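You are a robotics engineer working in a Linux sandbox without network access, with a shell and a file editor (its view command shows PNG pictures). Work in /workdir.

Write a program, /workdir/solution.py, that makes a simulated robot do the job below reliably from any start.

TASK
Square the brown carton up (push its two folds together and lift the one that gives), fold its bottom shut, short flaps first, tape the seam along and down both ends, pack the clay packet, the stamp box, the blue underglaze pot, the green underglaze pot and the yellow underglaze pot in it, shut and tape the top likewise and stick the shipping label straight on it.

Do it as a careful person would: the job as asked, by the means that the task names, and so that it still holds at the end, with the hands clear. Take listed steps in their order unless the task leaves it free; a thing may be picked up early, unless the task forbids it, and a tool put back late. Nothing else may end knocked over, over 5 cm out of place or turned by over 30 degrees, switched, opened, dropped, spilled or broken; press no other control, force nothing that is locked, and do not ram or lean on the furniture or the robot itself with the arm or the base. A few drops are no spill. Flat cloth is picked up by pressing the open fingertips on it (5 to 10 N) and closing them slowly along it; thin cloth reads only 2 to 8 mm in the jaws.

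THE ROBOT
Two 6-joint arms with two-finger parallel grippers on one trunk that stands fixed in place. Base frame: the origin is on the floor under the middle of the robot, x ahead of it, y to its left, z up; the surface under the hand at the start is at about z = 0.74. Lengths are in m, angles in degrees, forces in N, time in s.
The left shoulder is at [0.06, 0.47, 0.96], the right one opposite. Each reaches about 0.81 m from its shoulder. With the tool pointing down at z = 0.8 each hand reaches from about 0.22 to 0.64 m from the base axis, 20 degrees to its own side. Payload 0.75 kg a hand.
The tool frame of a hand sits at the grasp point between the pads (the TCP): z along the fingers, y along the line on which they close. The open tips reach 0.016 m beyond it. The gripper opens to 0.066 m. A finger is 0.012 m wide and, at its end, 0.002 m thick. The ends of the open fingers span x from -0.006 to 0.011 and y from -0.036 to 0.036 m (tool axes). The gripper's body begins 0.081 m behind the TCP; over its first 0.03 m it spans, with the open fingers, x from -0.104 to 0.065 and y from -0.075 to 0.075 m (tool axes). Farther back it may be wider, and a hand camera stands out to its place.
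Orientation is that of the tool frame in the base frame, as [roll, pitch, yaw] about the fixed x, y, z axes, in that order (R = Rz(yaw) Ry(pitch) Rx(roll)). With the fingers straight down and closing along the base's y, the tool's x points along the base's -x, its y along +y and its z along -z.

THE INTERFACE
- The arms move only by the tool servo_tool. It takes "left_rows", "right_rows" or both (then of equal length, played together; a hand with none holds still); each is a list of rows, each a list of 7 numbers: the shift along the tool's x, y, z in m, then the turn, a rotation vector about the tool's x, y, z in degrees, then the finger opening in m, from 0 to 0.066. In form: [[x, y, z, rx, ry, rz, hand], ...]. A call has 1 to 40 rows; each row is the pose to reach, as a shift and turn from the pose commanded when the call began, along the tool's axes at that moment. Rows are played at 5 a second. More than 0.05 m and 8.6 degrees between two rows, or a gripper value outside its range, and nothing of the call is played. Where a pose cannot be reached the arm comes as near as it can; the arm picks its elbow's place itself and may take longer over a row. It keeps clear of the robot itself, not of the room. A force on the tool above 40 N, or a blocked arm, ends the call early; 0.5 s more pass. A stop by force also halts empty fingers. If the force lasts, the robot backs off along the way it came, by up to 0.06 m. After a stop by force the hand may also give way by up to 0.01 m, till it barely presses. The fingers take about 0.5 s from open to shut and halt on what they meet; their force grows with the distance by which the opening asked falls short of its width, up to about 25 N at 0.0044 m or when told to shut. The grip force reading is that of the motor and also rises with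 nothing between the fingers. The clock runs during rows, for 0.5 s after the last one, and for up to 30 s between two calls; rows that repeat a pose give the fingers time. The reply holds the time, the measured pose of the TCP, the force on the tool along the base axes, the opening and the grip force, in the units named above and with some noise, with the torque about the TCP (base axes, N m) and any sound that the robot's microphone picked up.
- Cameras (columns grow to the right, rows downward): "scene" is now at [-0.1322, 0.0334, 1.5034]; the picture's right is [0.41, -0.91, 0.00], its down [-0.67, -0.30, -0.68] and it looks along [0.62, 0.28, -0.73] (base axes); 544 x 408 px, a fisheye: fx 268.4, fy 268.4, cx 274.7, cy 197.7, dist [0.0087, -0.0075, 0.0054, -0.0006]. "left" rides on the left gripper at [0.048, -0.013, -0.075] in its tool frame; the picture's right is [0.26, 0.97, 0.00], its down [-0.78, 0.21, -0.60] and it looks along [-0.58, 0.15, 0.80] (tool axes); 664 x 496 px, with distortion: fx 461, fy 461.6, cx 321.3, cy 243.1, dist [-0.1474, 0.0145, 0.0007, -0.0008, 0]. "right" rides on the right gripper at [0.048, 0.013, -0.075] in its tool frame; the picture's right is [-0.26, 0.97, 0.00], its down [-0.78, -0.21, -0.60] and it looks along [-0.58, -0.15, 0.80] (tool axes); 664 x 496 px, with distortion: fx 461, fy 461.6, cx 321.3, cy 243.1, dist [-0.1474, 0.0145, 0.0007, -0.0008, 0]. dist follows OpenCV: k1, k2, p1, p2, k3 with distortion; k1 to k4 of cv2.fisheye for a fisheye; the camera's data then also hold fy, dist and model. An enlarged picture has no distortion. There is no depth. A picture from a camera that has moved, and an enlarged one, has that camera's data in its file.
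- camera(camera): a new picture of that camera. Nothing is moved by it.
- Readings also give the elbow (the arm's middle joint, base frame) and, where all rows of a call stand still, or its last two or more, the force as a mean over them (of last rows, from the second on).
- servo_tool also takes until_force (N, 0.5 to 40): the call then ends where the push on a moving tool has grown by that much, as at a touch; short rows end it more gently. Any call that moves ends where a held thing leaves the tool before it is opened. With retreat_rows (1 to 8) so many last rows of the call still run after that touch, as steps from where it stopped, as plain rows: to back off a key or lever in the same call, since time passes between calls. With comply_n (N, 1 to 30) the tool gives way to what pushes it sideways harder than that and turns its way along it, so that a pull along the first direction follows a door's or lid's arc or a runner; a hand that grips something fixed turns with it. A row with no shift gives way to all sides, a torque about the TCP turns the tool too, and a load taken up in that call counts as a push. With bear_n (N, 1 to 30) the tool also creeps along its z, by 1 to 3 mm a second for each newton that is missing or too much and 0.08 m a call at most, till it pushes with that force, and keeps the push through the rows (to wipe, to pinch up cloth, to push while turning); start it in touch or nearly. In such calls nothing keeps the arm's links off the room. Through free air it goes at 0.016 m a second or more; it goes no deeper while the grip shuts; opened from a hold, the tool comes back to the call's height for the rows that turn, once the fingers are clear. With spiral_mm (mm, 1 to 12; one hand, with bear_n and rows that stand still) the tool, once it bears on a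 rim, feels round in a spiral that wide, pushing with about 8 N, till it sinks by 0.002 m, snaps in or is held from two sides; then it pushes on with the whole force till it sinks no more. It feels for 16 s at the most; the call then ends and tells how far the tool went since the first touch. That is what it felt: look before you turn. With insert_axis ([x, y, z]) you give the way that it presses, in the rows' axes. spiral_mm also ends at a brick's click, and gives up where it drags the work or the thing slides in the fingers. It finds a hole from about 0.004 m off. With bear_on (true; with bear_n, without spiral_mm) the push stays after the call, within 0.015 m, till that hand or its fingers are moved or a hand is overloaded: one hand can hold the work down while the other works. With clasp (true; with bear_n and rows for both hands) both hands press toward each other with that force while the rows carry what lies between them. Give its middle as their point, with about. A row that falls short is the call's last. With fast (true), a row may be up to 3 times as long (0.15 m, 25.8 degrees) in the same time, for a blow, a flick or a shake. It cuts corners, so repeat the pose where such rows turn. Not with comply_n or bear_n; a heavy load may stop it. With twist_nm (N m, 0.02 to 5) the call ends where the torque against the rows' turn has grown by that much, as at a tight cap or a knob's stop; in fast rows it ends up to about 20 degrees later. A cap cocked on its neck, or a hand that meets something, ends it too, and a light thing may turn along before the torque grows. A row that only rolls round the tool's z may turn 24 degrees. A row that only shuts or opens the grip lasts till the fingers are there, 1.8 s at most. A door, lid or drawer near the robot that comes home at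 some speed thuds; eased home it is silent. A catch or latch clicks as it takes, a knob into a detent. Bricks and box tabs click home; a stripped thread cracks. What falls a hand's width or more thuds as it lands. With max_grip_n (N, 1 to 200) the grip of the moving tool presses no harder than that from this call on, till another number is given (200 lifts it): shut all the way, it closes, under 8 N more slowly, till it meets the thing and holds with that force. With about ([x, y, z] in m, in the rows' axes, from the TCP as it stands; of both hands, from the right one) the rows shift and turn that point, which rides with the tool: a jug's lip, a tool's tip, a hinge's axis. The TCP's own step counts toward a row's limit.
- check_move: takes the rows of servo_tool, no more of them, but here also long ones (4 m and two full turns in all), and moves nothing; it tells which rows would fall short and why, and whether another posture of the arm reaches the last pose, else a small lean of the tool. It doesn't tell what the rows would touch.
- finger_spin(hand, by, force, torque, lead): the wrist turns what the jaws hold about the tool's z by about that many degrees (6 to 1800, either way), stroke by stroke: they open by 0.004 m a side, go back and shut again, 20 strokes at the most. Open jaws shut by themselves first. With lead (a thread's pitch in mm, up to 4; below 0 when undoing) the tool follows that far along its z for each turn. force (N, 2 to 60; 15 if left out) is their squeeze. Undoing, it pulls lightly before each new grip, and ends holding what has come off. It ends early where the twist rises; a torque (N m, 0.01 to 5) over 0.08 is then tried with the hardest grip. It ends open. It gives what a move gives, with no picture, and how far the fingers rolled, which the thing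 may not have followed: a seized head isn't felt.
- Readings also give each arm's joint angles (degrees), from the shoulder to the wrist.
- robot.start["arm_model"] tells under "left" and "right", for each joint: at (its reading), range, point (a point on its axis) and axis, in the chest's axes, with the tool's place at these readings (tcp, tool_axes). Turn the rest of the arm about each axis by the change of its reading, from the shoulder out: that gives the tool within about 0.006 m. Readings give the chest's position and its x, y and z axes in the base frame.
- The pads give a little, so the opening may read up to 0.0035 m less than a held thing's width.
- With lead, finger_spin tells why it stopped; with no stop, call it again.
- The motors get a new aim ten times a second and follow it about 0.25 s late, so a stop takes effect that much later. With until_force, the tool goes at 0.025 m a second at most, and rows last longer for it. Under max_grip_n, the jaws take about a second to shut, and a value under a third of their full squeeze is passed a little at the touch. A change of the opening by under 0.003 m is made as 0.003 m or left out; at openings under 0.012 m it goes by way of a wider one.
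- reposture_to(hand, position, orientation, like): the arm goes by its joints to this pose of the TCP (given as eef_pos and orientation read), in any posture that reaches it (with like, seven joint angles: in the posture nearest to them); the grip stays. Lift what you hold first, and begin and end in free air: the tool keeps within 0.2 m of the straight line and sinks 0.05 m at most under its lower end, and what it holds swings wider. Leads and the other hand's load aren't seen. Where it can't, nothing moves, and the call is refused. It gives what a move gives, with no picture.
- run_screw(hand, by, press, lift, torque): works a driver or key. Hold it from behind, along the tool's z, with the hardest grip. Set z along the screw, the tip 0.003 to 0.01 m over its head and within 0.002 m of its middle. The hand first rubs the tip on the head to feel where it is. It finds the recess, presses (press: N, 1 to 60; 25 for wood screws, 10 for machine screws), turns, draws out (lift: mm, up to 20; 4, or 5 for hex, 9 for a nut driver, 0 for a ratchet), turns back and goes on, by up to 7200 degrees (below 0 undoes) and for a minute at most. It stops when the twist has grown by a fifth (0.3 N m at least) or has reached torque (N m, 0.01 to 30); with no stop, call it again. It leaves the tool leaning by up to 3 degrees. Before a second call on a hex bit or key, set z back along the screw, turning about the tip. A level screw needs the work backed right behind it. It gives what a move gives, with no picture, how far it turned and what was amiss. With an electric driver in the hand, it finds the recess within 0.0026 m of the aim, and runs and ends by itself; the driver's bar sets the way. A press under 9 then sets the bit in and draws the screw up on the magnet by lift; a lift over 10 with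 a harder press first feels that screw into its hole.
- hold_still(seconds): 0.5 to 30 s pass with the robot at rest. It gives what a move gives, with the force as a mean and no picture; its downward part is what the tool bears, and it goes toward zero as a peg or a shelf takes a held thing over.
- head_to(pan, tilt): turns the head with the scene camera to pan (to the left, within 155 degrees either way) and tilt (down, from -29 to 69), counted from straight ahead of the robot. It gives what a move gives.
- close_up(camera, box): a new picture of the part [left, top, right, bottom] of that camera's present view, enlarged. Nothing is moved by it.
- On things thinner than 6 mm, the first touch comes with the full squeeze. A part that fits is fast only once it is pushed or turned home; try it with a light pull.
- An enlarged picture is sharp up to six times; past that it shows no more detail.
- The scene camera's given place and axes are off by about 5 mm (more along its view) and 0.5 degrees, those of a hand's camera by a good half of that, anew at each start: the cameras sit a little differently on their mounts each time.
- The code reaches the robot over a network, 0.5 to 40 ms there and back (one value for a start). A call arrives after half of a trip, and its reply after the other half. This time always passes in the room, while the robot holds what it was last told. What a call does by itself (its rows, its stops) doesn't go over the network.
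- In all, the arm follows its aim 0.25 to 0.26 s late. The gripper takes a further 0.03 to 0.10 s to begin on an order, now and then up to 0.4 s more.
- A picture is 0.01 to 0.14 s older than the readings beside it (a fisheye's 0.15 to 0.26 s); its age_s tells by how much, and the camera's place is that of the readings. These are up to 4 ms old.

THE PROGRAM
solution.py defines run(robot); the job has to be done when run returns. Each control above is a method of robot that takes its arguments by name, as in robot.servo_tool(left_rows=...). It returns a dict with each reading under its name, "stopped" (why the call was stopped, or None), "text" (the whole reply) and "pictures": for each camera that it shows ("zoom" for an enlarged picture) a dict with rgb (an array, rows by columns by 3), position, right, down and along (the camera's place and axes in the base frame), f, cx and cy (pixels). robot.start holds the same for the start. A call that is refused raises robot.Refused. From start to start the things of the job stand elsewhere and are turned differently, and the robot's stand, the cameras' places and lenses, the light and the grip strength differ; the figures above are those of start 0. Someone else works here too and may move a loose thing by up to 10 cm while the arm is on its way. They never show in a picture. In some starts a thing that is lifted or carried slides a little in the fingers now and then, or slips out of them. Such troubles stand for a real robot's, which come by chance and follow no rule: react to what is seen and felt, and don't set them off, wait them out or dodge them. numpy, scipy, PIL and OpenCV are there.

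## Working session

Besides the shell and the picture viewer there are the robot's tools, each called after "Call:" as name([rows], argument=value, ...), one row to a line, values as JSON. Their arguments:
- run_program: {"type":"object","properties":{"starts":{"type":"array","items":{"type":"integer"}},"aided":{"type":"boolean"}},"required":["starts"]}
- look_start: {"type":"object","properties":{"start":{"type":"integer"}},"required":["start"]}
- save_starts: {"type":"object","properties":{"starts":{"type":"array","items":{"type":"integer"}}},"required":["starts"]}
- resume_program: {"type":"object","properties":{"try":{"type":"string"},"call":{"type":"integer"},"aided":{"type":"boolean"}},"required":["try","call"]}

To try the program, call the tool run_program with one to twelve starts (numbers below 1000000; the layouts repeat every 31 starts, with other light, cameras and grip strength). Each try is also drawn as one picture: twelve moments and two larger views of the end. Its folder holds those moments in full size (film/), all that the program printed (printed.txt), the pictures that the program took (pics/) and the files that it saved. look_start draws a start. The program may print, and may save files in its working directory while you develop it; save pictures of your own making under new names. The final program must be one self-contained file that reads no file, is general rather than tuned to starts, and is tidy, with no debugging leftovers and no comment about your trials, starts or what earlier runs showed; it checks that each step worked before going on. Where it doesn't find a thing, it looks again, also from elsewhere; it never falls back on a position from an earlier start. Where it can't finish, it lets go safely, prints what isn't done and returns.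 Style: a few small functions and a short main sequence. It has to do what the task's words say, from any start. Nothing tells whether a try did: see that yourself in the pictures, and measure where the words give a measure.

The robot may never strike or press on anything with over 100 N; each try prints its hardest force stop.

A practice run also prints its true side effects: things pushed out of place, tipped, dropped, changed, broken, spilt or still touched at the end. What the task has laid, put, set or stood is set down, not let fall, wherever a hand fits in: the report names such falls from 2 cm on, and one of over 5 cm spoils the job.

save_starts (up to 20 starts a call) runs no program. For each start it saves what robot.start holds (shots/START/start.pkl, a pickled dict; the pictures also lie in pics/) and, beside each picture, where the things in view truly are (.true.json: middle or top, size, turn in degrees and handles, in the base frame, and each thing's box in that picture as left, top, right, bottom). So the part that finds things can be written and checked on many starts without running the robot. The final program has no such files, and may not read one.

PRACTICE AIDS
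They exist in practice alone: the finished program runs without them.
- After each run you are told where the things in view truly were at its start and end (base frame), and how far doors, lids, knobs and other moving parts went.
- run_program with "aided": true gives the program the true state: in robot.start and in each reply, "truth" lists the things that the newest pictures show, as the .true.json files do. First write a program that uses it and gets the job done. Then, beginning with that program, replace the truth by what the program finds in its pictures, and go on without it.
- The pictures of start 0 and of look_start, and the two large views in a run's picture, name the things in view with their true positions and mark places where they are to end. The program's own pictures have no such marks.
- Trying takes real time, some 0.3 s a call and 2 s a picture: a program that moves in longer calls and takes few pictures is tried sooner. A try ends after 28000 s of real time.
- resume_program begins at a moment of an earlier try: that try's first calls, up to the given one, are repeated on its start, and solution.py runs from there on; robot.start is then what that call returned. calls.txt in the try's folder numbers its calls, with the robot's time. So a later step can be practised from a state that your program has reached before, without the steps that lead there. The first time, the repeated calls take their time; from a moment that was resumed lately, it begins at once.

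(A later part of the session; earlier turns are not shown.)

```bash
cd /workdir && cat dev/p0_base.py
```

```text
"""Set a flat carton up, tape its bottom, pack it, tape its top and stick the label on.

The steps are listed in STEPS, at the end of the file. Things are found by fitting their outlines to the pictures,
and the arms are led by a model of their soft joints. Lengths are in m, angles in degrees and forces in N.
"""
from collections import namedtuple
from contextlib import suppress
from functools import partial
from itertools import chain, product

import cv2
import numpy as np
from scipy.optimize import least_squares
from scipy.spatial.transform import Rotation

TABLE = 0.74
X, Y, Z = np.eye(3)
ZERO = np.zeros(3)


class Failure(Exception):
    """A step did not work."""


class Blocked(Failure):
    """An arm has met something."""


class Unseen(Failure):
    """A thing is not to be found in the pictures."""


class Astray(Failure):
    """The tape gun has left its way."""


class Dropped(Failure):
    """What a hand carried has slipped out of it."""


# ---------------------------------------------------------------- geometry

def vec(*values):
    return np.array(values, float)


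def norm(v):
    return float(np.linalg.norm(v))


def unit(v):
    return np.asarray(v, float) / norm(v)


def cos(degrees):
    return np.cos(np.radians(degrees))


def sin(degrees):
    return np.sin(np.radians(degrees))


def wrap(degrees, period=360):
    return (degrees + period / 2) % period - period / 2


def heading(degrees):
    return X * cos(degrees) + Y * sin(degrees)


def azimuth(v):
    return float(np.degrees(np.arctan2(v[1], v[0])))


def level(p, z=0.0):
    return vec(p[0], p[1], z)


def turned(rotvec):
    return Rotation.from_rotvec(rotvec, degrees=True).as_matrix()


def rot(axis, degrees):
    return turned(unit(axis) * degrees)


def rotvec(R):
    return Rotation.from_matrix(R).as_rotvec(degrees=True)


def frame(z, y=None, x=None):
    """Tool axes with the fingers along z, and y or x as near as can be to the one given."""
    z = unit(z)
    y = unit(np.cross(z, x) if y is None else y - np.dot(y, z) * z)
    return np.column_stack([np.cross(y, z), y, z])


def sloped(direction, degrees):
    """A level direction, tipped down."""
    return direction * cos(degrees) - Z * sin(degrees)


DOWN = frame(-Z, Y)


# ---------------------------------------------------------------- arms

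UPPER_ARM, FOREARM, HAND, BEND = 0.3058, 0.3, 0.1997, 11.27
TIP, OPEN, REACH = 0.016, 0.066, 0.58
JOINT_RANGE = np.array([[-172, 172], [-100, 68], [5, 175], [-172, 172], [-102, 124], [-172, 172]])
STIFFNESS = vec(75, 230, 160, 100, 170, 12)
FRICTION = vec(0.25, 0.5, 0.38, 0.14, 0.12, 0.38)
SAG = vec(0, 0.4, 0.1, 0, 0, 0)

# A waypoint: place, axes, opening, and the force that the hand is to exert. None keeps what was.
Way = namedtuple('Way', 'p R grip push', defaults=(None,) * 4)


class Arm:
    """The readings, the aim and the kinematics of one arm."""

    def __init__(self, side, reply):
        self.side, self.sign = side, 1 if side == 'left' else -1
        self.shoulder = vec(0.06, 0.47 * self.sign, 0.96)
        self.errors = np.zeros(12)  # of the joints' readings, of the camera's place and of its axes
        self.hold(0, ZERO, ZERO)
        self.read(reply)
        self.aim_here(min(self.width, OPEN))

    def read(self, reply):
        key = self.side + '_'
        if key + 'eef_pos' in reply:
            self.as_read = (np.array(reply[key + 'eef_pos']), Rotation.from_euler('xyz', reply[key + 'orientation'], degrees=True).as_matrix())
            self.force = np.array(reply[key + 'contact_force'])
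            self.width = reply[key + 'width']
            self.q = np.array(reply[key + 'joint angles'])[[0, 1, 3, 4, 5, 6]]
            self.p, self.R = self.amended(*self.as_read, self.q, self.errors)

    def amended(self, p, R, q, errors):
        """The true place and axes of something on the hand that is read at p, R."""
        (p0, R0), (p1, R1) = self.chain(q)[:2], self.chain(q + errors[:6])[:2]
        return p1 + R1 @ R0.T @ (p - p0), R1 @ R0.T @ R

    def camera(self, picture, q, errors):
        """The hand's picture with its camera where it truly is."""
        tool = self.chain(q)[1]
        p, turn = self.amended(picture['position'] + tool @ errors[6:9], turned(tool @ errors[9:]), q, errors)
        return repositioned(picture, p, turn)

    def hold(self, weight, middle, lever):
        """The weight in the hand, its middle and the point that pushes (tool axes)."""
        self.weight, self.middle, self.lever = weight, middle, lever

    def aim_here(self, grip):
        self.goal = Way(self.p, self.R, grip, ZERO)
        self.command = self.as_read
        self.goal_q, self.slack = self.q + self.errors[:6], np.zeros(6)

    def chain(self, q):
        """The tool's place and axes, the joints' axes and a point on each."""
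        base = rot(Z, -self.sign * q[0])
        elbow = self.shoulder + base @ rot(Y, q[1] + BEND) @ Z * UPPER_ARM
        fore = base @ rot(Y, q[1] + q[2])
        wrist = elbow + fore @ Z * FOREARM
        roll = fore @ rot(Z, -self.sign * q[3])
        R = roll @ rot(Y, q[4]) @ rot(Z, -self.sign * q[5])
        axes = [-self.sign * Z, base @ Y, base @ Y, -self.sign * fore @ Z, roll @ Y, -self.sign * R @ Z]
        return wrist + R @ Z * HAND, R, np.array(axes), np.array([self.shoulder] * 2 + [elbow] + [wrist] * 3)

    def solve(self, p, R, near=None):
        """Joint angles for a pose (those nearest to near, else with the wrist bent down), or None."""
        w = p - R @ Z * HAND - self.shoulder
        d = norm(w)
        if not 0.1 < d < UPPER_ARM + FOREARM - 0.003:
            return None
        lean = np.degrees(np.arctan2(norm(w[:2]), w[2]))
        upper = lean - np.degrees(np.arccos((UPPER_ARM ** 2 + d * d - FOREARM ** 2) / (2 * UPPER_ARM * d))) - BEND
        fore = lean + np.degrees(np.arccos((FOREARM ** 2 + d * d - UPPER_ARM ** 2) / (2 * FOREARM * d)))
        M = (rot(Z, azimuth(w)) @ rot(Y, fore)).T @ R
        found = []
        for s in (1, -1):
            q = vec(-self.sign * azimuth(w), upper, fore - upper, -self.sign * azimuth(s * M[:, 2]),
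                    s * np.degrees(np.arccos(np.clip(M[2, 2], -1, 1))), -self.sign * azimuth(s * M[2] * (-1, 1, 1)))
            if np.all((q - self.errors[:6] > JOINT_RANGE[:, 0]) & (q - self.errors[:6] < JOINT_RANGE[:, 1])):
                found.append(q)
        return min(found, key=lambda q: q[4] < 0 if near is None else norm(q - near), default=None)

    def compensate(self, way):
        """The pose to command so that the soft joints come to rest at way and exert its push."""
        q = self.solve(way.p, way.R, self.goal_q)
        if q is None:
            return self.amended(way.p, way.R, self.goal_q, -self.errors)
        self.slack = np.clip(self.slack + (q - self.goal_q) * 4, -FRICTION, FRICTION)
        self.goal_q = q
        _, _, axes, points = self.chain(q)
        torque = sum(np.sum(axes * np.cross(way.p + way.R @ at - points, force), axis=1)
                     for at, force in ((self.lever, way.push), (self.middle, Z * self.weight)))
        return self.chain(q - self.errors[:6] + self.slack - SAG + np.degrees(torque / STIFFNESS))[:2]

    def trim(self, gain=0.8):
        """Take what the free arm misses its goal by as an offset of the command."""
        p, R = self.command
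        self.command = (p + gain * (self.p - self.goal.p), turned(gain * rotvec(self.R @ self.goal.R.T)) @ R)

    def tip(self):
        return self.p + self.R @ Z * TIP

    def reaches(self, way):
        """Whether the arm gets there at ease, with its wrist bent down."""
        if not 0.2 < norm(way.p - way.R @ Z * HAND - self.shoulder) < 0.594:
            return False
        q = self.solve(way.p, way.R)
        return q is not None and q[1] < 66.5 and 15 < q[4] < 118 and abs(q[5]) < 150

    def touch(self, point, R, grip=None, push=None):
        """The waypoint with the fingertips at point; the hand leans from R as far as its reach needs."""
        axis = np.cross(R @ Z, point - self.shoulder)
        for lean in range(45):
            leant = rot(axis, lean) @ R
            wrist = point - leant @ Z * (HAND + TIP) - self.shoulder
            if norm(wrist) < REACH + min(0, 0.15 * (wrist[2] + 0.03)):
                break
        return Way(point - leant @ Z * TIP, leant, grip, push)


def between(a, b, t):
    return Way(a.p + (b.p - a.p) * t, turned(rotvec(b.R @ a.R.T) * t) @ a.R, b.grip, a.push + (b.push - a.push) * t)


def at_tip(point, R, grip=None, push=None, across=0.0):
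    """The waypoint that puts the fingertips (or the point across from their middle) at point."""
    return Way(point - R @ vec(0, across, TIP), R, grip, push)


class Robot:
    """Both arms and the cameras."""

    def __init__(self, api):
        self.api = api
        self.left, self.right = Arm('left', api.start), Arm('right', api.start)
        self.arms = (self.left, self.right)
        self.scene, self.correction, self.heard = None, None, []

    def call(self, name, **arguments):
        reply = getattr(self.api, name)(**arguments)
        for arm in self.arms:
            arm.read(reply)
        self.heard += [sound for line in reply['text'].splitlines() if line.startswith('heard:') for sound in line[6:].replace(',', ' ').split()]
        return reply

    def gets_through(self, paths, speed=0.08, turn=30, **options):
        """Play {arm: waypoints} together, waypoint by waypoint. False if the arms were stopped."""
        paths = {arm: [path] if isinstance(path, Way) else list(path) for arm, path in paths.items()}
        steps, last = [], {arm: arm.goal for arm in paths}
        for i in range(max(map(len, paths.values()))):
            ends = {arm: Way(*(old if new is None else new for new, old in zip(path[min(i, len(path) - 1)], last[arm])))
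                    for arm, path in paths.items()}
            seconds = max(max(norm(ends[a].p - last[a].p) / speed, norm(rotvec(ends[a].R @ last[a].R.T)) / turn,
                              norm(ends[a].push - last[a].push) / 15) for a in paths)
            count = max(1, int(np.ceil(seconds * 5 - 1e-6)))
            steps += [{a: between(last[a], ends[a], (k + 1) / count) for a in paths} for k in range(count)]
            last = ends
        while steps:
            part, steps = steps[:32], steps[32:]
            stopped = self.play(part, options)
            if stopped and 'held thing' not in stopped:
                return False
            if stopped and any(arm.weight and arm.side in stopped for arm in paths):
                raise Dropped('a thing slipped out of the hand')
            if stopped:
                misses = [sum(norm(step[arm].p - arm.p) + norm(step[arm].R - arm.R) / 10 for arm in paths) for step in part]
                steps = part[np.argmin(misses) + 1:] + steps
        return True

    def play(self, steps, options):
        tracks = {arm: [(*arm.compensate(step[arm]), step[arm].grip) for step in steps] for arm in steps[0]}
        gap = max(max(norm(t[0][0] - a.command[0]) / 0.045, norm(rotvec(t[0][1] @ a.command[1].T)) / 8)
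                  for a, t in tracks.items())
        rows = {}
        for arm, track in tracks.items():
            p0, R0 = arm.command
            first = [(*between(Way(p0, R0, 0, ZERO), Way(*track[0][:2], 0, ZERO), k / np.ceil(gap))[:2], track[0][2])
                     for k in range(1, int(np.ceil(gap)))]
            rows[arm.side + '_rows'] = [[*map(float, R0.T @ (p - p0)), *map(float, rotvec(R0.T @ R)), float(grip)]
                                        for p, R, grip in first + track]
        reply = self.call('servo_tool', **rows, **options)
        if 'the measured one' in (reply['stopped'] or ''):
            for arm in self.arms:
                arm.command = arm.as_read
        for arm, track in tracks.items():
            arm.goal, arm.command = steps[-1][arm], track[-1][:2]
            if reply['stopped']:
                arm.aim_here(arm.goal.grip)
            elif abs(arm.q[3] - arm.goal_q[3]) > 120:
                arm.goal_q = arm.q + arm.errors[:6]
        return reply['stopped']

    def move(self, paths, speed=0.08, turn=30, **options):
        if not self.gets_through(paths, speed, turn, **options):
            raise Blocked('an arm met something on its way')

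    def fly(self, paths, speed=0.17, turn=36):
        """A move through free air."""
        self.move(paths, speed, turn)
        for arm in paths:
            arm.trim()

    def flip_wrist(self, arm, q):
        """Rows can stall where the wrist is straight, so the robot goes to the angles q by its own joints."""
        readings = q - arm.errors[:6]
        p, R = arm.chain(readings)[:2]
        orientation, like = Rotation.from_matrix(R).as_euler('xyz', degrees=True), np.insert(readings, 2, 0)
        with suppress(self.api.Refused):
            reply = self.call('reposture_to', hand=arm.side, position=p.tolist(), orientation=orientation.tolist(), like=like.tolist())
            arm.aim_here(arm.goal.grip)
            if reply['stopped']:
                raise Blocked('an arm met something on its way')
            arm.command = (p, R)

    def swing(self, goals, speed=0.17, near=None):
        """Go to {arm: waypoint} by the joints."""
        goals = {arm: arm.touch(way.p + way.R @ Z * TIP, *way[1:]) if arm.solve(way.p, way.R) is None else way for arm, way in goals.items()}
        ends = {arm: arm.solve(way.p, way.R, near) for arm, way in goals.items()}
        if any(q is None for q in ends.values()):
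            raise Failure('a pose is out of reach')
        for arm, q in ends.items():
            if q[4] * arm.goal_q[4] < 0:
                self.flip_wrist(arm, q)
        poses = {arm: [arm.chain(arm.goal_q + (q - arm.goal_q) * t)[:2] for t in np.linspace(0, 1, 201)]
                 for arm, q in ends.items()}
        pace = np.max([[max(norm(b[0] - a[0]) / speed, norm(rotvec(b[1] @ a[1].T)) / 36) for a, b in zip(ps, ps[1:])]
                       for ps in poses.values()], axis=0).cumsum()
        marks = np.searchsorted(pace, np.linspace(0, pace[-1], int(pace[-1] * 5.5) + 2)[1:] - 1e-9) + 1
        self.fly({arm: [Way(*ps[k], goals[arm].grip, goals[arm].push) for k in marks] for arm, ps in poses.items()},
                 speed * 1.1, 39)

    def look(self, pan=-8, tilt=52):
        """Turn the head, and check its camera on the base plate."""
        self.call('head_to', pan=pan, tilt=tilt)
        picture = self.call('camera', camera='scene')['pictures']['scene']
        self.correction = calibration(picture)
        self.scene = corrected(picture, *self.correction)

    def picture(self, arm):
        picture = self.call('camera', camera=arm.side)['pictures'][arm.side]
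        return arm.camera(balanced(picture, self.correction[2]), arm.q, arm.errors)

    def zoom(self, point, radius):
        """An enlarged picture from the head's camera of what lies within radius of point."""
        u, v = project(self.scene, point)[0]
        half = radius / norm(point - self.scene['position']) * self.scene['f']
        height, width = self.scene['rgb'].shape[:2]
        box = [max(0, u - half), max(0, v - half), min(width - 1, u + half), min(height - 1, v + half)]
        return corrected(self.call('close_up', camera='scene', box=[int(b) for b in box])['pictures']['zoom'], *self.correction)

    def rest(self, *arms):
        """Take these arms up and out of the way."""
        goals = {arm: Way(vec(0.3, 0.47 * arm.sign, 1.08), DOWN, OPEN, ZERO) for arm in arms}
        if all(norm(arm.goal.p - way.p) < 0.001 for arm, way in goals.items()):
            return
        low = [arm for arm in arms if arm.goal.p[2] < 1.0]
        if low:
            self.fly({arm: arm.touch(level(arm.tip(), min(1.02, arm.p[2] + 0.12)), arm.goal.R, None, ZERO) for arm in low})
        self.swing(goals)

    def back_off(self, *arms):
        """Set down what these hands hold, open them, draw them back the way they point and take them away."""
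        for arm in arms:
            if arm.weight:
                arm.hold(0, ZERO, ZERO)
                self.gets_through({arm: Way(level(arm.p, TABLE + 0.03), arm.R, None, ZERO)}, 0.04, until_force=14)
        self.gets_through({arm: [Way(arm.p, arm.R, min(OPEN, arm.width + 0.025), ZERO)] * 4 + [arm.touch(arm.tip() - arm.R @ Z * 0.06 + Z * 0.02, arm.R)]
                           for arm in arms}, 0.06, max_grip_n=200)
        self.rest(*arms)

    def find(self, name, finder, point, radius, free=()):
        """What finder makes of a picture round point; failing that, with the free arms away and the head turned."""
        for attempt in range(3):
            if attempt:
                if free:
                    self.rest(*free)
                self.look(-8 + 12 * (-1) ** attempt, 52 + 2 * attempt)
            found = finder(self.zoom(point, radius + 0.05 * attempt))
            if found:
                return found
        raise Unseen(f'the {name} is not to be seen')


# ---------------------------------------------------------------- cameras

def lens(picture):
    matrix = np.array([[picture['f'], 0, picture['cx']], [0, picture.get('fy', picture['f']), picture['cy']], [0, 0, 1]])
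    axes = np.array([picture['right'], picture['down'], picture['along']], float)
    return matrix, np.array(picture.get('dist', np.zeros(5)), float), axes


def repositioned(picture, position, turn):
    return dict(picture, position=position, **{axis: turn @ picture[axis] for axis in ('right', 'down', 'along')})


def project(picture, points):
    matrix, dist, axes = lens(picture)
    q = (np.reshape(points, (-1, 3)) - picture['position']) @ axes.T
    flat = q[:, :2] / np.maximum(q[:, 2:], 1e-3)
    if picture.get('model') == 'fisheye':
        return cv2.fisheye.distortPoints(flat[:, None], matrix, dist)[:, 0]
    r2 = np.minimum(np.sum(flat ** 2, axis=1, keepdims=True), 2)
    return flat * (1 + dist[0] * r2 + dist[1] * r2 ** 2) * matrix.diagonal()[:2] + matrix[:2, 2]


def rays(picture, pixels):
    matrix, dist, axes = lens(picture)
    undistort = cv2.fisheye.undistortPoints if picture.get('model') == 'fisheye' else cv2.undistortPoints
    flat = undistort(np.array(pixels, float).reshape(-1, 1, 2), matrix, dist)[:, 0]
    return flat @ axes[:2] + axes[2]


def on_level(picture, pixels, z):
    d = rays(picture, pixels)
    return picture['position'] + d * ((z - picture['position'][2]) / d[:, 2:])
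```

```bash
cd /workdir && cat dev/p2_moves.py && cat dev/f.sh dev/b.sh && ls runs | tail -30 && cat tmp/pk.py
```

```text
# ---------------------------------------------------------------- moving the upright carton

# The clasp: its turn from the seam, and how far the fingertips are from the carton's middle and below its top.
SLANT, CLASP_REACH, CLASP_DEPTH = 34.7, 0.107, 0.066


def along_short_flaps(bot, box, angle, radius, opening, lift=0):
    """Each hand along a short flap that leans outward by angle, the flap between its jaws."""
    ways = {}
    for arm in bot.arms:
        along = Z * cos(angle) + np.cross(Z, box.s) * arm.sign * sin(angle)
        R = frame(-along, x=-box.s)
        ways[arm] = arm.touch(box.top - Z * 0.004 + box.t * arm.sign * LENGTH / 2 + along * radius + R @ Z * TIP, R, opening, Z * lift)
    return ways


def only(arms, ways):
    return {arm: ways[arm] for arm in arms}


def pinch_short_flaps(bot, arms, box, angle):
    bot.swing(only(arms, along_short_flaps(bot, box, angle, 0.14, OPEN)))
    bot.fly(only(arms, along_short_flaps(bot, box, angle, 0.055, OPEN)), 0.1)
    bot.move({arm: [Way(grip=grip) for grip in (0.045, 0.03, 0.02, 0.012, 0, 0, 0)] for arm in arms})


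def bend_short_flaps(bot, box, start, end):
    bot.move(together([along_short_flaps(bot, box, angle, 0.055, 0) for angle in np.linspace(start, end, 6)]), 0.06)


def carry(bot, box, goal, angle, lift=0.5):
    """Move the carton, and shear it, by its pinched short flaps."""
    turns = [wrap(azimuth(b) - azimuth(a)) for a, b in zip(box[1:3], goal[1:3])]
    path = [Box(box.top + (goal.top - box.top) * k + Z * 0.003, rot(Z, turns[0] * k) @ box.t, rot(Z, turns[1] * k) @ box.s) for k in np.linspace(0, 1, 7)]
    bot.move(together([along_short_flaps(bot, at, angle, 0.055, 0, lift) for at in path] + [along_short_flaps(bot, goal, angle, 0.055, 0)]), 0.06)


def let_go_of_short_flaps(bot, arms, box, angle):
    bot.move(only(arms, together([along_short_flaps(bot, box, angle, radius, opening)
                                  for radius, opening in ((0.055, 0.02), (0.055, 0.04), (0.055, 0.06), (0.14, 0.06))])), 0.1)


def skew(box):
    """By how much the short walls are turned from square."""
    return wrap(azimuth(box.s) - azimuth(box.t) + 90)


def near_to(box, goal, slack=1):
    return max(norm(box.top - goal.top) / 0.02, abs(wrap(azimuth(box.t) - azimuth(goal.t))) / 4, abs(skew(box)) / 6.5) < slack


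def bring_to(bot, bench, goal, long, short=0):
    """Stand the open carton at goal."""
    for _ in range(4):
        if near_to(bench.see_box(long, short), goal):
            return
        pinch_short_flaps(bot, bot.arms, bench.box, -short)
        carry(bot, bench.box, goal, -short, 0.5 if bench.goods else 2)
        let_go_of_short_flaps(bot, bot.arms, goal, -short)
        bench.box = goal._replace(flaps=bench.box.flaps)
    raise Failure('the carton cannot be moved into place')


def clasp(bot, centre, direction, roll, force=0, gap=0.0, tilt=6):
    """The open jaws astride two opposite corners; at roll 0 the cameras are up, at -180 down."""
    ways, facing = {}, heading(min(direction, 105))
    if roll > 0:  # low hands slope, to clear the table
        tilt = max(tilt, np.interp(centre[2] - TABLE, (0.07, 0.115), (32, 6)))
    for arm in bot.arms:
        out, back = heading(direction) * arm.sign, facing * arm.sign
        R = rot(np.cross(back, Z), tilt) @ rot(facing, roll) @ frame(-back, x=Z)
        ways[arm] = at_tip(centre + out * CLASP_REACH + back * gap, R, OPEN, -out * force, across=-0.01)
    return ways


def clasp_centre(box):
    return level(box.top, max(box.top[2] - CLASP_DEPTH, TABLE + 0.07))


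def take_by_corners(bot, bench, force):
    for aside in (0, 4, -4, 7):
        box = bench.see_box(bench.box.flaps[::2], 90)
        centre, direction = clasp_centre(box), azimuth(box.t) - SLANT + aside
        bot.swing(clasp(bot, centre + Z * 0.09, direction, 12, 0, 0.075))
        bot.fly(clasp(bot, centre + Z * 0.035, direction, 12, 0, 0.045))
        bot.move(together([clasp(bot, centre, direction, 12, 0, 0.015), clasp(bot, centre, direction, 12, force)]), 0.04)
        log('   clasp', round(norm(bot.left.tip() - bot.right.tip()) - 2 * CLASP_REACH, 3), *bot.arms); bot.angles()
        if norm(bot.left.tip() - bot.right.tip()) < 2 * CLASP_REACH + 0.018:
            return centre, direction
        unclasp(bot, centre, direction, 12)
    raise Failure('the carton cannot be clasped')


def unclasp(bot, centre, direction, roll):
    away = ((0, 0, 6), (0.005, 0.02, 6), (0.035, 0.05, 8), (0.12, 0.075, 30))
    bot.fly(together([clasp(bot, centre + Z * up, direction, roll, 0, gap, tilt) for up, gap, tilt in away]), 0.1)


def slide_to(bot, bench, goal):
    """Put the half-shut carton back by its corners if it has strayed from goal."""
    for _ in range(3):
        if near_to(bench.box, goal, 2):
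            return
        start, first = take_by_corners(bot, bench, 3)
        end, last = clasp_centre(goal), azimuth(goal.t) - SLANT
        poses = zip(np.linspace(start, end, 5), np.linspace(first, last, 5))
        bot.move(together([clasp(bot, *pose, 12, 3) for pose in poses]), 0.05)
        unclasp(bot, end, last, 12)
        bench.box = goal._replace(flaps=bench.box.flaps)
        bench.see_box(bench.box.flaps[::2], 92)
    raise Failure('the carton cannot be slid into place')


def turn_over(bot, bench):
    """Clasp the carton by two corners, lift it, roll it over and set it on its bottom."""
    centre, direction = take_by_corners(bot, bench, 8)
    air = vec(max(0.35, bench.near + 0.04), -0.04, 0.99)
    end = level(air, TABLE + CLASP_DEPTH + 0.008)
    poses = ((centre, direction, 12), (centre + Z * 0.04, direction, 12),
             (air, 100, 12), (air, 100, -78), (air, 100, -168), (end + Z * 0.03, 100, -168))
    bot.move(together([clasp(bot, *pose, 15) for pose in poses]))
    log('   turned', *bot.arms); bot.angles()
    bot.move(clasp(bot, end, 100, -168, 15), 0.04)
    log('   set', *bot.arms); bot.angles()
    unclasp(bot, end, 100, -168)
    bench.box = box_at(level(air, TOP_UP), 70)
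#!/bin/bash
# f.sh LAST|- [FIRST|-] [RUN:CALL ...] : build the full sequence; LAST '=' runs only the resumed step
cd /workdir; l=$1; f=$2; shift; shift; dev/b.sh full "$@"; printf "\nFIRST='%s'; LAST='%s'\n" "${f/-/}" "${l/-/}" >> solution.py
#!/bin/bash
# b.sh NAME [RUN:CALL ...]   (the state that matches the resumed readings is picked)
cd /workdir; n=$1; shift; cat dev/p?_*.py dev/dbg.py > dev/all.py; cat dev/all.py dev/$n.py > solution.py
if [ -n "$1" ]; then python3 - "$@" <<'PY'
import sys,glob,pickle
out=[]
for a in sys.argv[1:]:
    r,c=a.split(':'); d=sorted(glob.glob(f'/workdir/runs/{r}*'))[0]
    f=open(d+'/state.pkl','rb'); st=[]
    while True:
        try: st.append(pickle.load(f))
        except EOFError: break
    out.append([x for x in st if x['n']==int(c)][-1]); print(d,c,out[-1]['mem'].get('step'))
open('/workdir/solution.py','a').write(f'\nRESUME = {pickle.dumps(out)!r}\n')
PY
fi
python3 -m py_compile solution.py
150_start129
150_start130
150_start34
150_start86
151_start86
152_start141
152_start142
152_start143
152_start144
152_start145
152_start146
152_start147
152_start148
152_start149
152_start150
152_start151
152_start152
153_start153
153_start154
153_start155
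153_start156
153_start157
153_start158
153_start159
153_start160
153_start161
153_start162
153_start163
153_start164
154_start158
import cv2,numpy as np,pickle,sys,glob
# pk.py SIZE COLS run:n[:x0,y0,x1,y1] ...
S,C=int(sys.argv[1]),int(sys.argv[2]); ims=[]
for a in sys.argv[3:]:
    d,ns,*box=a.split(':'); d=sorted(glob.glob(f'runs/{d}')+glob.glob(f'runs/{d}_*'))[0]; f=open(d+'/truth.pkl','rb'); R={}
    while 1:
        try: r=pickle.load(f)
        except EOFError: break
        R[r['n']]=r
    for n in sum([[k for k in R if int(x.split('-')[0])<=k<=int(x.split('-')[-1])] for x in ns.split(',')],[]):
        i=cv2.imdecode(R[n]['pic']['rgb'],1)[...,::-1]; h,w=i.shape[:2]
        if box: b=[float(x) for x in box[0].split(',')]; i=i[int(h*b[1]):int(h*b[3]),int(w*b[0]):int(w*b[2])]
        k=S/max(i.shape[:2]); i=cv2.resize(i,None,fx=k,fy=k,interpolation=cv2.INTER_AREA if k<1 else cv2.INTER_CUBIC)[:S,:S]
        ims.append(cv2.putText(i.copy(),f'{d[5:]} {n}',(4,16),0,.55,(0,255,255),2))
H=max(i.shape[0] for i in ims); ims=[np.pad(i,((0,H-i.shape[0]),(0,S-i.shape[1]),(0,0))) for i in ims]; ims+=[ims[0]*0]*(-len(ims)%C)
cv2.imwrite('tmp/m.png',np.vstack([np.hstack(ims[i:i+C]) for i in range(0,len(ims),C)]))
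```

```bash
cd /workdir && tail -25 runs/153_start158/log.txt | cut -c1-260; echo; tail -22 runs/153_start160/log.txt | cut -c1-260; echo; cat dev/dbg.py | head -150; cat dev/full.py
```

```text
446 box 390,-107,851 138 skew 1 err 2,-1 -1,-1 39,92,87,89 bb=90 bt=90 ft=40 lt=94 rb=90 rt=92
   score 0.138 90,92,91,94
453 box 389,-107,851 139 skew 1 err 2,0 0,-1 90,92,91,94 bb=90 bt=90 fb=90 ft=90 lb=90 lt=94 rt=94
   gun 499,-544,769 9 0,0,0 0
   ! 463 persist>seal>tape>take_gun>swing>fly>gets_through heard: thud stopped in row 32 (right hand): the held thing left the tool; the commanded pose is now the measured one
463 R p412,-406,1141 e0,0,0 r0,0,0 f-2,0,-1 w0 q4,-8,85,10,91,-33 |
BLOCKED 465
   score 0.116 93,87,55,90
469 box 390,-107,851 138 skew 1 err 2,0 -1,-1 93,87,55,90 bt=53 rt=89
7,6 -25,-1 l:110,-31,-54 r:-112,-11,-54 L20,53,-11 e-22,-15,-2 R-6,-68,60 e3,-1,3 bt=53 fb=90 ft=41 lb=90 lt=94 lw=87 rt=89
7,6 -27,-1 l:110,-32,-54 r:-113,-12,-54 L21,51,-11 e-24,-17,-2 R-5,-46,46 e1,-2,-3 bt=53 fb=90 ft=41 lb=90 lt=94 lw=87 rt=89
6,0 -31,0 l:110,-31,-54 r:-112,-11,-54 L24,41,49 e-27,-16,-9 R-4,-33,8 e-2,-4,4 bb=90 bt=90 fb=90 ft=41 lt=94 lw=87 rt=90
3,1 -10,0 l:110,-31,-54 r:-112,-11,-54 L18,38,46 e-10,-3,-4 R-4,-33,8 e-2,-4,4 bb=90 bt=90 fb=90 ft=41 lt=94 lw=87 rt=90
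1,1 1,0 l:110,-31,-54 r:-112,-11,-54 L14,33,32 e2,4,-1 R-4,-33,8 e-2,-4,4 bb=90 bt=90 fb=90 ft=42 lt=94 lw=87 rt=90
 l:110,-31,-54 r:-112,-11,-54 L12,28,10 e4,3,6 R-4,-33,8 e-1,-4,4 bb=90 bt=90 fb=90 ft=90 lt=94 lw=87 rt=91
   score 0.106 40,89,90,85
488 box 379,-123,851 145 skew 0 err 1,0 0,-3 40,89,90,85 bb=90 bt=90 fb=90 ft=41 lt=94 rt=91
   score 0.118 91,94,91,95
495 box 379,-124,851 144 skew 1 err 1,0 -1,-2 91,94,91,95 bb=90 bt=90 fb=90 ft=90 lb=90 lt=94 rt=97
   gun 410,-388,769 -45 0,0,0 0
   gun 408,-389,769 -41 0,0,0 0
   gun 408,-381,769 -34 0,0,0 0
   gun 408,-378,769 -30 0,0,0 0
   gun 410,-375,769 -28 0,0,0 0
FAILURE the tape gun cannot be picked up [('main', 2399), ('persist', 2238), ('seal', 1865), ('tape', 1838), ('take_gun', 1657)]

583 box 395,-117,851 150 skew 1 err 2,1 0,-1 91,94,91,90 bb=90 bt=90 fb=90 ft=90 lb=90 lt=94 rt=93
BLOCKED 590
   score 0.07 98,87,54,88
   score 0.127 42,91,55,87
594 box 395,-117,851 149 skew 1 err 2,-1 0,-1 42,91,55,87 bt=53 rt=89
   score 0.125 42,87,54,89
595 box 395,-117,851 149 skew 0 err 2,-1 0,-2 42,87,54,89 bt=53 rt=89
   clasp 0.017 L p332,-11,818 e-6,-1,-2 r1,0,-1 f-6,10,3 w66 q54,35,110,137,23,38 | R p457,-236,816 e5,-9,-1 r0,0,-1 f5,-7,-1 w66 q10,42,96,63,68,56 |
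   T bt=53 bw=92 ft=43 lb=90 lt=94 lw=88 rb=90 rt=89 rw=88 ('437,-50,797', -26.0, 90)
   score 0.133 42,85,54,88
603 box 405,-90,851 142 skew 1 err 2,0 0,-2 42,85,54,88 bt=53 rt=89
7,6 -23,-1 l:111,-28,-54 r:-111,-11,-54 L19,56,-8 e-19,-16,1 R-5,-68,56 e2,0,-1 bt=53 fb=90 ft=43 lb=90 lt=94 lw=88 rt=89
7,6 -24,-3 l:111,-28,-54 r:-111,-11,-54 L19,56,-8 e-19,-16,1 R-5,-46,42 e1,-2,-6 bt=58 fb=90 ft=43 lb=90 lt=94 lw=88 rt=89
6,0 -33,0 l:111,-24,-54 r:-112,-6,-54 L24,39,48 e-28,-19,-9 R-5,-30,9 e1,-2,4 bb=90 bt=90 fb=90 ft=43 lt=94 lw=88 rt=91
3,1 -15,0 l:111,-24,-54 r:-112,-6,-54 L19,33,44 e-14,-7,-6 R-5,-30,9 e1,-2,4 bb=90 bt=90 fb=90 ft=43 lt=94 lw=88 rt=91
1,1 -1,0 l:111,-24,-54 r:-112,-6,-54 L12,30,32 e1,1,-1 R-5,-30,9 e1,-2,4 bb=90 bt=90 fb=90 ft=49 lt=94 lw=88 rt=91
 l:111,-24,-54 r:-112,-6,-54 L12,25,7 e1,1,3 R-5,-30,9 e1,-2,4 bb=90 bt=90 fb=90 ft=90 lt=94 lw=88 rt=91
   score 0.099 42,88,91,88
622 box 398,-101,851 148 skew 0 err 2,1 0,-2 42,88,91,88 bb=90 bt=90 fb=90 ft=43 lt=94 rt=92
   score 0.111 90,94,92,91
629 box 399,-103,851 148 skew 2 err 3,-1 0,0 90,94,92,91 bb=90 bt=90 fb=90 ft=90 lb=90 lt=94 rt=96
FAILURE the tape gun is not to be seen [('main', 2399), ('persist', 2242), ('seal', 1865), ('tape', 1834), ('see_gun', 941), ('find', 386)]


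# ---- DEV ONLY
import builtins, json, pickle, sys
np.set_printoptions(precision=4, suppress=True, linewidth=200)
LOG = None
RESUME = None
CHECK = 0
def log(*a):
    global LOG
    if LOG is None: LOG = open('log.txt', 'w')
    builtins.print(*a, file=LOG, flush=True)
def where():
    import traceback; return '>'.join(f.name for f in traceback.extract_stack() if 'solution' in f.filename and f.name not in('run','main','play','move','call','where','<lambda>','<genexpr>'))
def mm(v): return ','.join(str(int(round(x * 1000))) for x in v)
def ii(v): return ','.join(str(int(round(x))) for x in v)
Arm.__str__ = lambda s: f"{s.side[0].upper()} p{mm(s.p)} e{mm(s.p-s.goal.p)} r{ii(rotvec(s.R@s.goal.R.T))} f{ii(s.force)} w{s.width*1000:.0f} q{ii(s.q)} |"
_Robot = Robot
class Robot(_Robot):
    tag = bench = trace = None; cams = ()
    def snap(s, cam='scene'): return s.call('camera', camera=cam)['pictures'][cam]
    def __init__(s, api):
        s.n = 0; s.last = api.start; s.quiet = False; s.mem = {}; s.heard = []
        if RESUME:
            s.api = api; r0 = api.start if 'left_eef_pos' in api.start else api.hold_still(seconds=.5); st = min(pickle.loads(RESUME), key=lambda st: sum(norm(st[k]['p'] - r0[k + '_eef_pos']) for k in ('left', 'right'))); s.n = st['n'] + (r0 is not api.start); s.mem = st['mem']
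            s.left, s.right = Arm.__new__(Arm), Arm.__new__(Arm); s.arms = (s.left, s.right)
            for a, k in zip(s.arms, ('left', 'right')): a.hold(0, ZERO, ZERO); a.errors = np.zeros(12); a.__dict__.update(st[k]); a.goal = Way(*a.goal); a.goal_q = a.q + a.errors[:6]; a.__dict__.setdefault('as_read', (a.p, a.R))
            s.scene = dict(st['scene'], rgb=np.zeros((408, 544, 3), np.uint8)); s.correction = st.get('correction', (ZERO, np.eye(3), np.ones(3, np.float32)))
            if st.get('bench'):
                s.bench = Bench.__new__(Bench); s.bench.__dict__.update(dict(tube=None, box=None)); s.bench.__dict__.update({k: ({'tube': Tube, 'box': Box}.get(k, Place)(*v) if isinstance(v, tuple) else {n: Good(*p[:3], GOODS[n][p[3] if len(p) > 3 else 0]) for n, p in v.items()} if isinstance(v, dict) else v) for k, v in st['bench'].items()}, bot=s)
                s.bench.__dict__.setdefault('gun_home', s.bench.gun)
        else: super().__init__(api)
        s.sf = open('state.pkl', 'wb'); s.tf = open('truth.pkl', 'wb')
    def save(s):
        st = dict(n=s.n, mem=s.mem, scene={k: v for k, v in (s.scene or {}).items() if k != 'rgb'}, correction=s.correction, bench=s.bench and {k: (tuple(v) if isinstance(v, tuple) else {n: (*p[:3], int(p.kind is not GOODS[n][0])) for n, p in v.items()} if isinstance(v, dict) else v) for k, v in s.bench.__dict__.items() if k != 'bot'}, **{a.side: dict(a.__dict__, goal=tuple(a.goal)) for a in s.arms})
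        pickle.dump(st, s.sf); s.sf.flush()
    def call(s, name, **kw):
        if name == 'servo_tool' and CHECK:
            t = s.api.check_move(**{k: v for k, v in kw.items() if k.endswith('rows')})['text']
            if 'short' in t.replace('no row falls short','') or CHECK>1: log('   ? ', s.n + 1, where(), t[:400].replace('\n',' '))
        s.save(); s.n += 1
        r = s.last = super().call(name, **kw)
        if name in ('camera', 'close_up'):
            for k, p in r['pictures'].items(): pickle.dump(dict(n=s.n, cam=k, tag=s.tag, truth=r.get('truth'), pic=dict(p, rgb=cv2.imencode('.png', p['rgb'])[1]), correction=s.correction, arms=[(a.p, a.R, a.width, a.q) for a in s.arms]), s.tf); s.tf.flush()
        if name == 'servo_tool':
            extra = [l for l in r['text'].split('\n') if l and not l.startswith(('t:', 'left', 'right', 'chest', 'head', 'stops so far', 'truth'))]
            if extra: log('   !', s.n, where(), *[e[:300] for e in extra])
        return r
    def play(s, steps, options):
        for a in steps[0]:
            q = a.goal_q
            for i, st in enumerate(steps):
                q2 = a.solve(st[a].p, st[a].R, q)
                if q2 is None: log('   ! no IK', s.n + 1, a.side, i, mm(st[a].p), 'd', round(norm(st[a].p - st[a].R @ Z * HAND - a.shoulder), 3), where()); break
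                if np.abs(q2 - q).max() > 40: log('   ! jump', s.n + 1, a.side, i, ii(q), ii(q2))
                q = q2
        ok = super().play(steps, options)
        if not s.quiet or ok or s.trace: log(s.n, *steps[0])
        if s.trace: s.zoom(s.bench.box.top, s.trace); s.st(s.bench.box, '   '); [s.snap(c) for c in s.cams]
        return ok
    def truth(s):
        t = s.last.get('truth') or []
        return {x['name']: x for x in t}
    def angles(s):
        T = s.truth()
        log('   T', ' '.join(sorted(''.join(w[0] for w in k.split()[2:4]) + '=' + str(round(t['now'])) for k, t in T.items() if 'now' in t)), *[(mm(t.get('centre', t.get('top'))), t.get('yaw'), t.get('tilt')) for k, t in T.items() if k in ('brown carton', 'brown carton inside')])
    def st(s, box, k=''):
        T = s.truth(); B = lambda p: mm([(np.array(p) - box.top) @ a for a in (box.t, box.s, Z)])
        log(k, *[n[0] + ':' + B(T['brown carton ' + n + ' wall']['centre']) for n in ('left', 'right') if 'brown carton ' + n + ' wall' in T], *[a.side[0].upper() + B(a.tip()) + ' e' + mm(a.p - a.goal.p) for a in s.arms],
            ' '.join(sorted(''.join(w[0] for w in k.split()[2:4]) + '=' + str(round(t['now'])) for k, t in T.items() if 'now' in t and 'back wall' not in k and 'right wall' not in k)))
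    def gun(s):
        t = s.truth().get('red tape gun'); log('   G', t and {k: v for k, v in t.items() if k in ('centre', 'yaw', 'tilt', 'handles', 'foot_top_z')})
    def parts(s, word='carton'):
        for k, t in s.truth().items():
            if word in k: log('   P', k, *[t[x] for x in ('centre', 'top', 'size', 'yaw', 'tilt', 'now', 'foot_top_z') if x in t])
def rep(b,box,k=''):
    R=b.right; g=b.truth().get('red tape gun'); T=b.truth()
    ang=' '.join(sorted(''.join(w[0] for w in n.split()[2:4])+'='+str(round(t['now'])) for n,t in T.items() if 'now' in t and 'back wall' not in n and 'right wall' not in n))
    B=lambda p:mm([(np.array(p)-box.top)@a for a in(box.t,box.s,Z)])
    if not g: return log(k,'no gun',ang)
    h=np.array(g['handles'][0]); d=unit(np.array(g['centre'])-h); G0=R.R@GUN_GRIP.R.T; gz=unit(np.cross(d,G0[:,1])); gx=cos(11)*d-sin(11)*np.cross(gz,d); gy=np.cross(gz,gx)
    e=d@R.R; log(k,'pv',round(54-np.degrees(np.arctan2(e[0],e[2]))),round(np.degrees(np.arcsin(e[1]))+11),'true',B(h+gx*.235+gy*ROLLER[1]),'be',round(np.degrees(np.arctan2(-gx[2],-gx@box.t))),'ln',round(np.degrees(np.arcsin(gx@box.s))),'f',ii([R.force@a for a in(box.t,box.s,Z)]),*[n[0]+':'+B(T['brown carton '+n+' wall']['centre']) for n in('left',) if 'brown carton '+n+' wall' in T],*[x for x in ang.split() if 5<int(x[3:])<87])
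def loadpic(f):
    p = json.load(open(f[:-4] + '.json')); p['rgb'] = cv2.imread(f)[..., ::-1].copy()
    for k in ('position', 'right', 'down', 'along'): p[k] = np.array(p[k])
    return p
def run(api):
    b = Robot(api)
    try: main(b)
    except Failure as e:
        import traceback; log('FAILURE', e, [(f.name, f.lineno) for f in traceback.extract_tb(e.__traceback__)][1:])
    finally: b.save()
def true_goods(b):
    b.snap(); out={}
    for k,t in b.truth().items():
        n=k.replace(' underglaze','')
        if n in GOODS: out[n]=Place(np.array(t['centre']),t['yaw'] if 'pot' not in n else 90)
    return out
def true_box(b,z=None,near=110):
    b.snap(); T=b.truth(); C=lambda n:T.get('brown carton'+n) and np.array(T['brown carton'+n]['centre'])
    f,k,l,r=C(''),C(' back wall'),C(' left wall'),C(' right wall')
    if f is not None and k is not None: c=(f+k)/2; az=azimuth(f-k)+90
    elif l is not None and r is not None: c=(l+r)/2; az=azimuth(l-r)
    else: log('   no walls',[n for n in T if 'carton' in n]); return Box(*b.mem['box'])
    box=box_at(level(c,z or c[2]+.052),near+wrap(az-near,180)); b.mem['box']=tuple(box); log('   box',mm(box.top),round(azimuth(box.t),1),'c',mm(c),*([round(azimuth(l-r)%180,1)] if l is not None and r is not None else [])); return box
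def true_roller(b,box):
    b.snap(); R=b.right; g=b.truth().get('red tape gun')
    h=np.array(g['handles'][0]); d=unit(np.array(g['centre'])-h); G0=R.R@GUN_GRIP.R.T; gz=unit(np.cross(d,G0[:,1])); gx=cos(11)*d-sin(11)*np.cross(gz,d); gy=np.cross(gz,gx)
    return (h+gx*.235+gy*ROLLER[1]-box.top)@np.column_stack([box.t,box.s,Z])

def _tube(b):
    T=b.truth(); t=T.get('brown carton'); a=[(x['now'] if 'back' not in k else 180-x['now']) for k,x in T.items() if k.endswith('wall') and 'now' in x]
    return t and a and Tube(level(t['centre'],TABLE),t['yaw'],a[0])
def _box(T,guess):
    C=lambda n:T.get('brown carton'+n) and np.array(T['brown carton'+n]['centre']); y=(T.get('brown carton') or T.get('brown carton inside') or {}).get('yaw')
    a=[(x['now'] if 'back' not in k else 180-x['now']) for k,x in T.items() if k.endswith('wall') and 'now' in x]
    if y is None or not a: return None
    up=1 if guess.top[2]>.9 else -1; u=heading(y); n=heading(y+90*up); v=heading(y+a[0]*up)
    cs=[c+d for c,d in((C(''),v*.075+n*.00175),(C(' back wall'),-v*.075-n*.00175),(C(' left wall'),u*.1117),(C(' right wall'),-u*.1117)) if c is not None]
    A=lambda v,near:v*np.sign(v@near)
    return Box(level(np.mean(cs,axis=0),guess.top[2]),A(u,guess.t),A(v,guess.s))
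def see_tube(s,*a,f=Bench.see_tube):
    b=s.bot; b.tag=('tube',tuple(s.tube))
    try: x=f(s,*a)
    finally: b.tag=None
    t=_tube(b); log(b.n,'tube',mm(x.p),ii(x[1:]),*(['err',mm((x.p-t.p)[:2]),ii([x.yaw-t.yaw,x.angle-t.angle])] if t else [])); return x
def see_box(s,long,short,*a,f=Bench.see_box,**k):
    b=s.bot; L=np.broadcast_to(long,2); b.tag=('box',tuple(s.box._replace(flaps=(L[0],short,L[1],short))))
    try: x=f(s,long,short,*a,**k)
    finally: b.tag=None
    t=_box(b.truth(),x); log(b.n,'box',mm(x.top),round(azimuth(x.t)),'skew',round(skew(x)),*(['err',mm((x.top-t.top)[:2]),ii([azimuth(x.t)-azimuth(t.t),skew(x)-skew(t)])] if t else []),ii(x.flaps),flapstr(b)); return x
def flapstr(b): return ' '.join(sorted(''.join(w[0] for w in k.split()[2:4])+'='+str(round(t['now'])) for k,t in b.truth().items() if 'now' in t and 'wall' not in k and abs(t['now'])>2))
Bench.see_tube=see_tube; Bench.see_box=see_box
def far_view(b,box):
    R=b.right; w=R.touch(box.top-box.t*.21+Z*.02,frame(sloped(box.t,80),x=-box.t),OPEN,ZERO)
    b.swing({R:R.touch(w.p+Z*.09,w.R,OPEN,ZERO)}); b.fly({R:w}); b.snap('right'); b.rest(*b.arms); b.zoom(box.top-Z*.04,.17)
def lab(b):
    t=b.truth().get('shipping label'); L=b.left
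    log('   L',t and (mm(t['centre']),t['yaw'],t.get('tilt'),t.get('foot_top_z'),'tool',mm((np.array(t['centre'])-L.tip())@L.R)),'tip',mm(L.tip()),'e',mm(L.p-L.goal.p),'w',round(L.width*1e4))
NAMES='cal clear open stand spread short long flip flare pack back short2 long2 label'.split()
def main(b):
    b.quiet=True; B=b.bench=b.bench or Bench(b); b.mem['step']=b.mem.get('step','cal').replace('bring','spread')
    if B.box and B.box.flaps is None: B.box=B.box._replace(flaps=np.zeros(4))
    for i in range(NAMES.index(FIRST or b.mem['step']),NAMES.index(b.mem['step'] if LAST=='=' else LAST or NAMES[-1])+1):
        b.mem['step']=NAMES[i]; log('##',NAMES[i],b.n); persist(b,B,STEPS[i][1])
```

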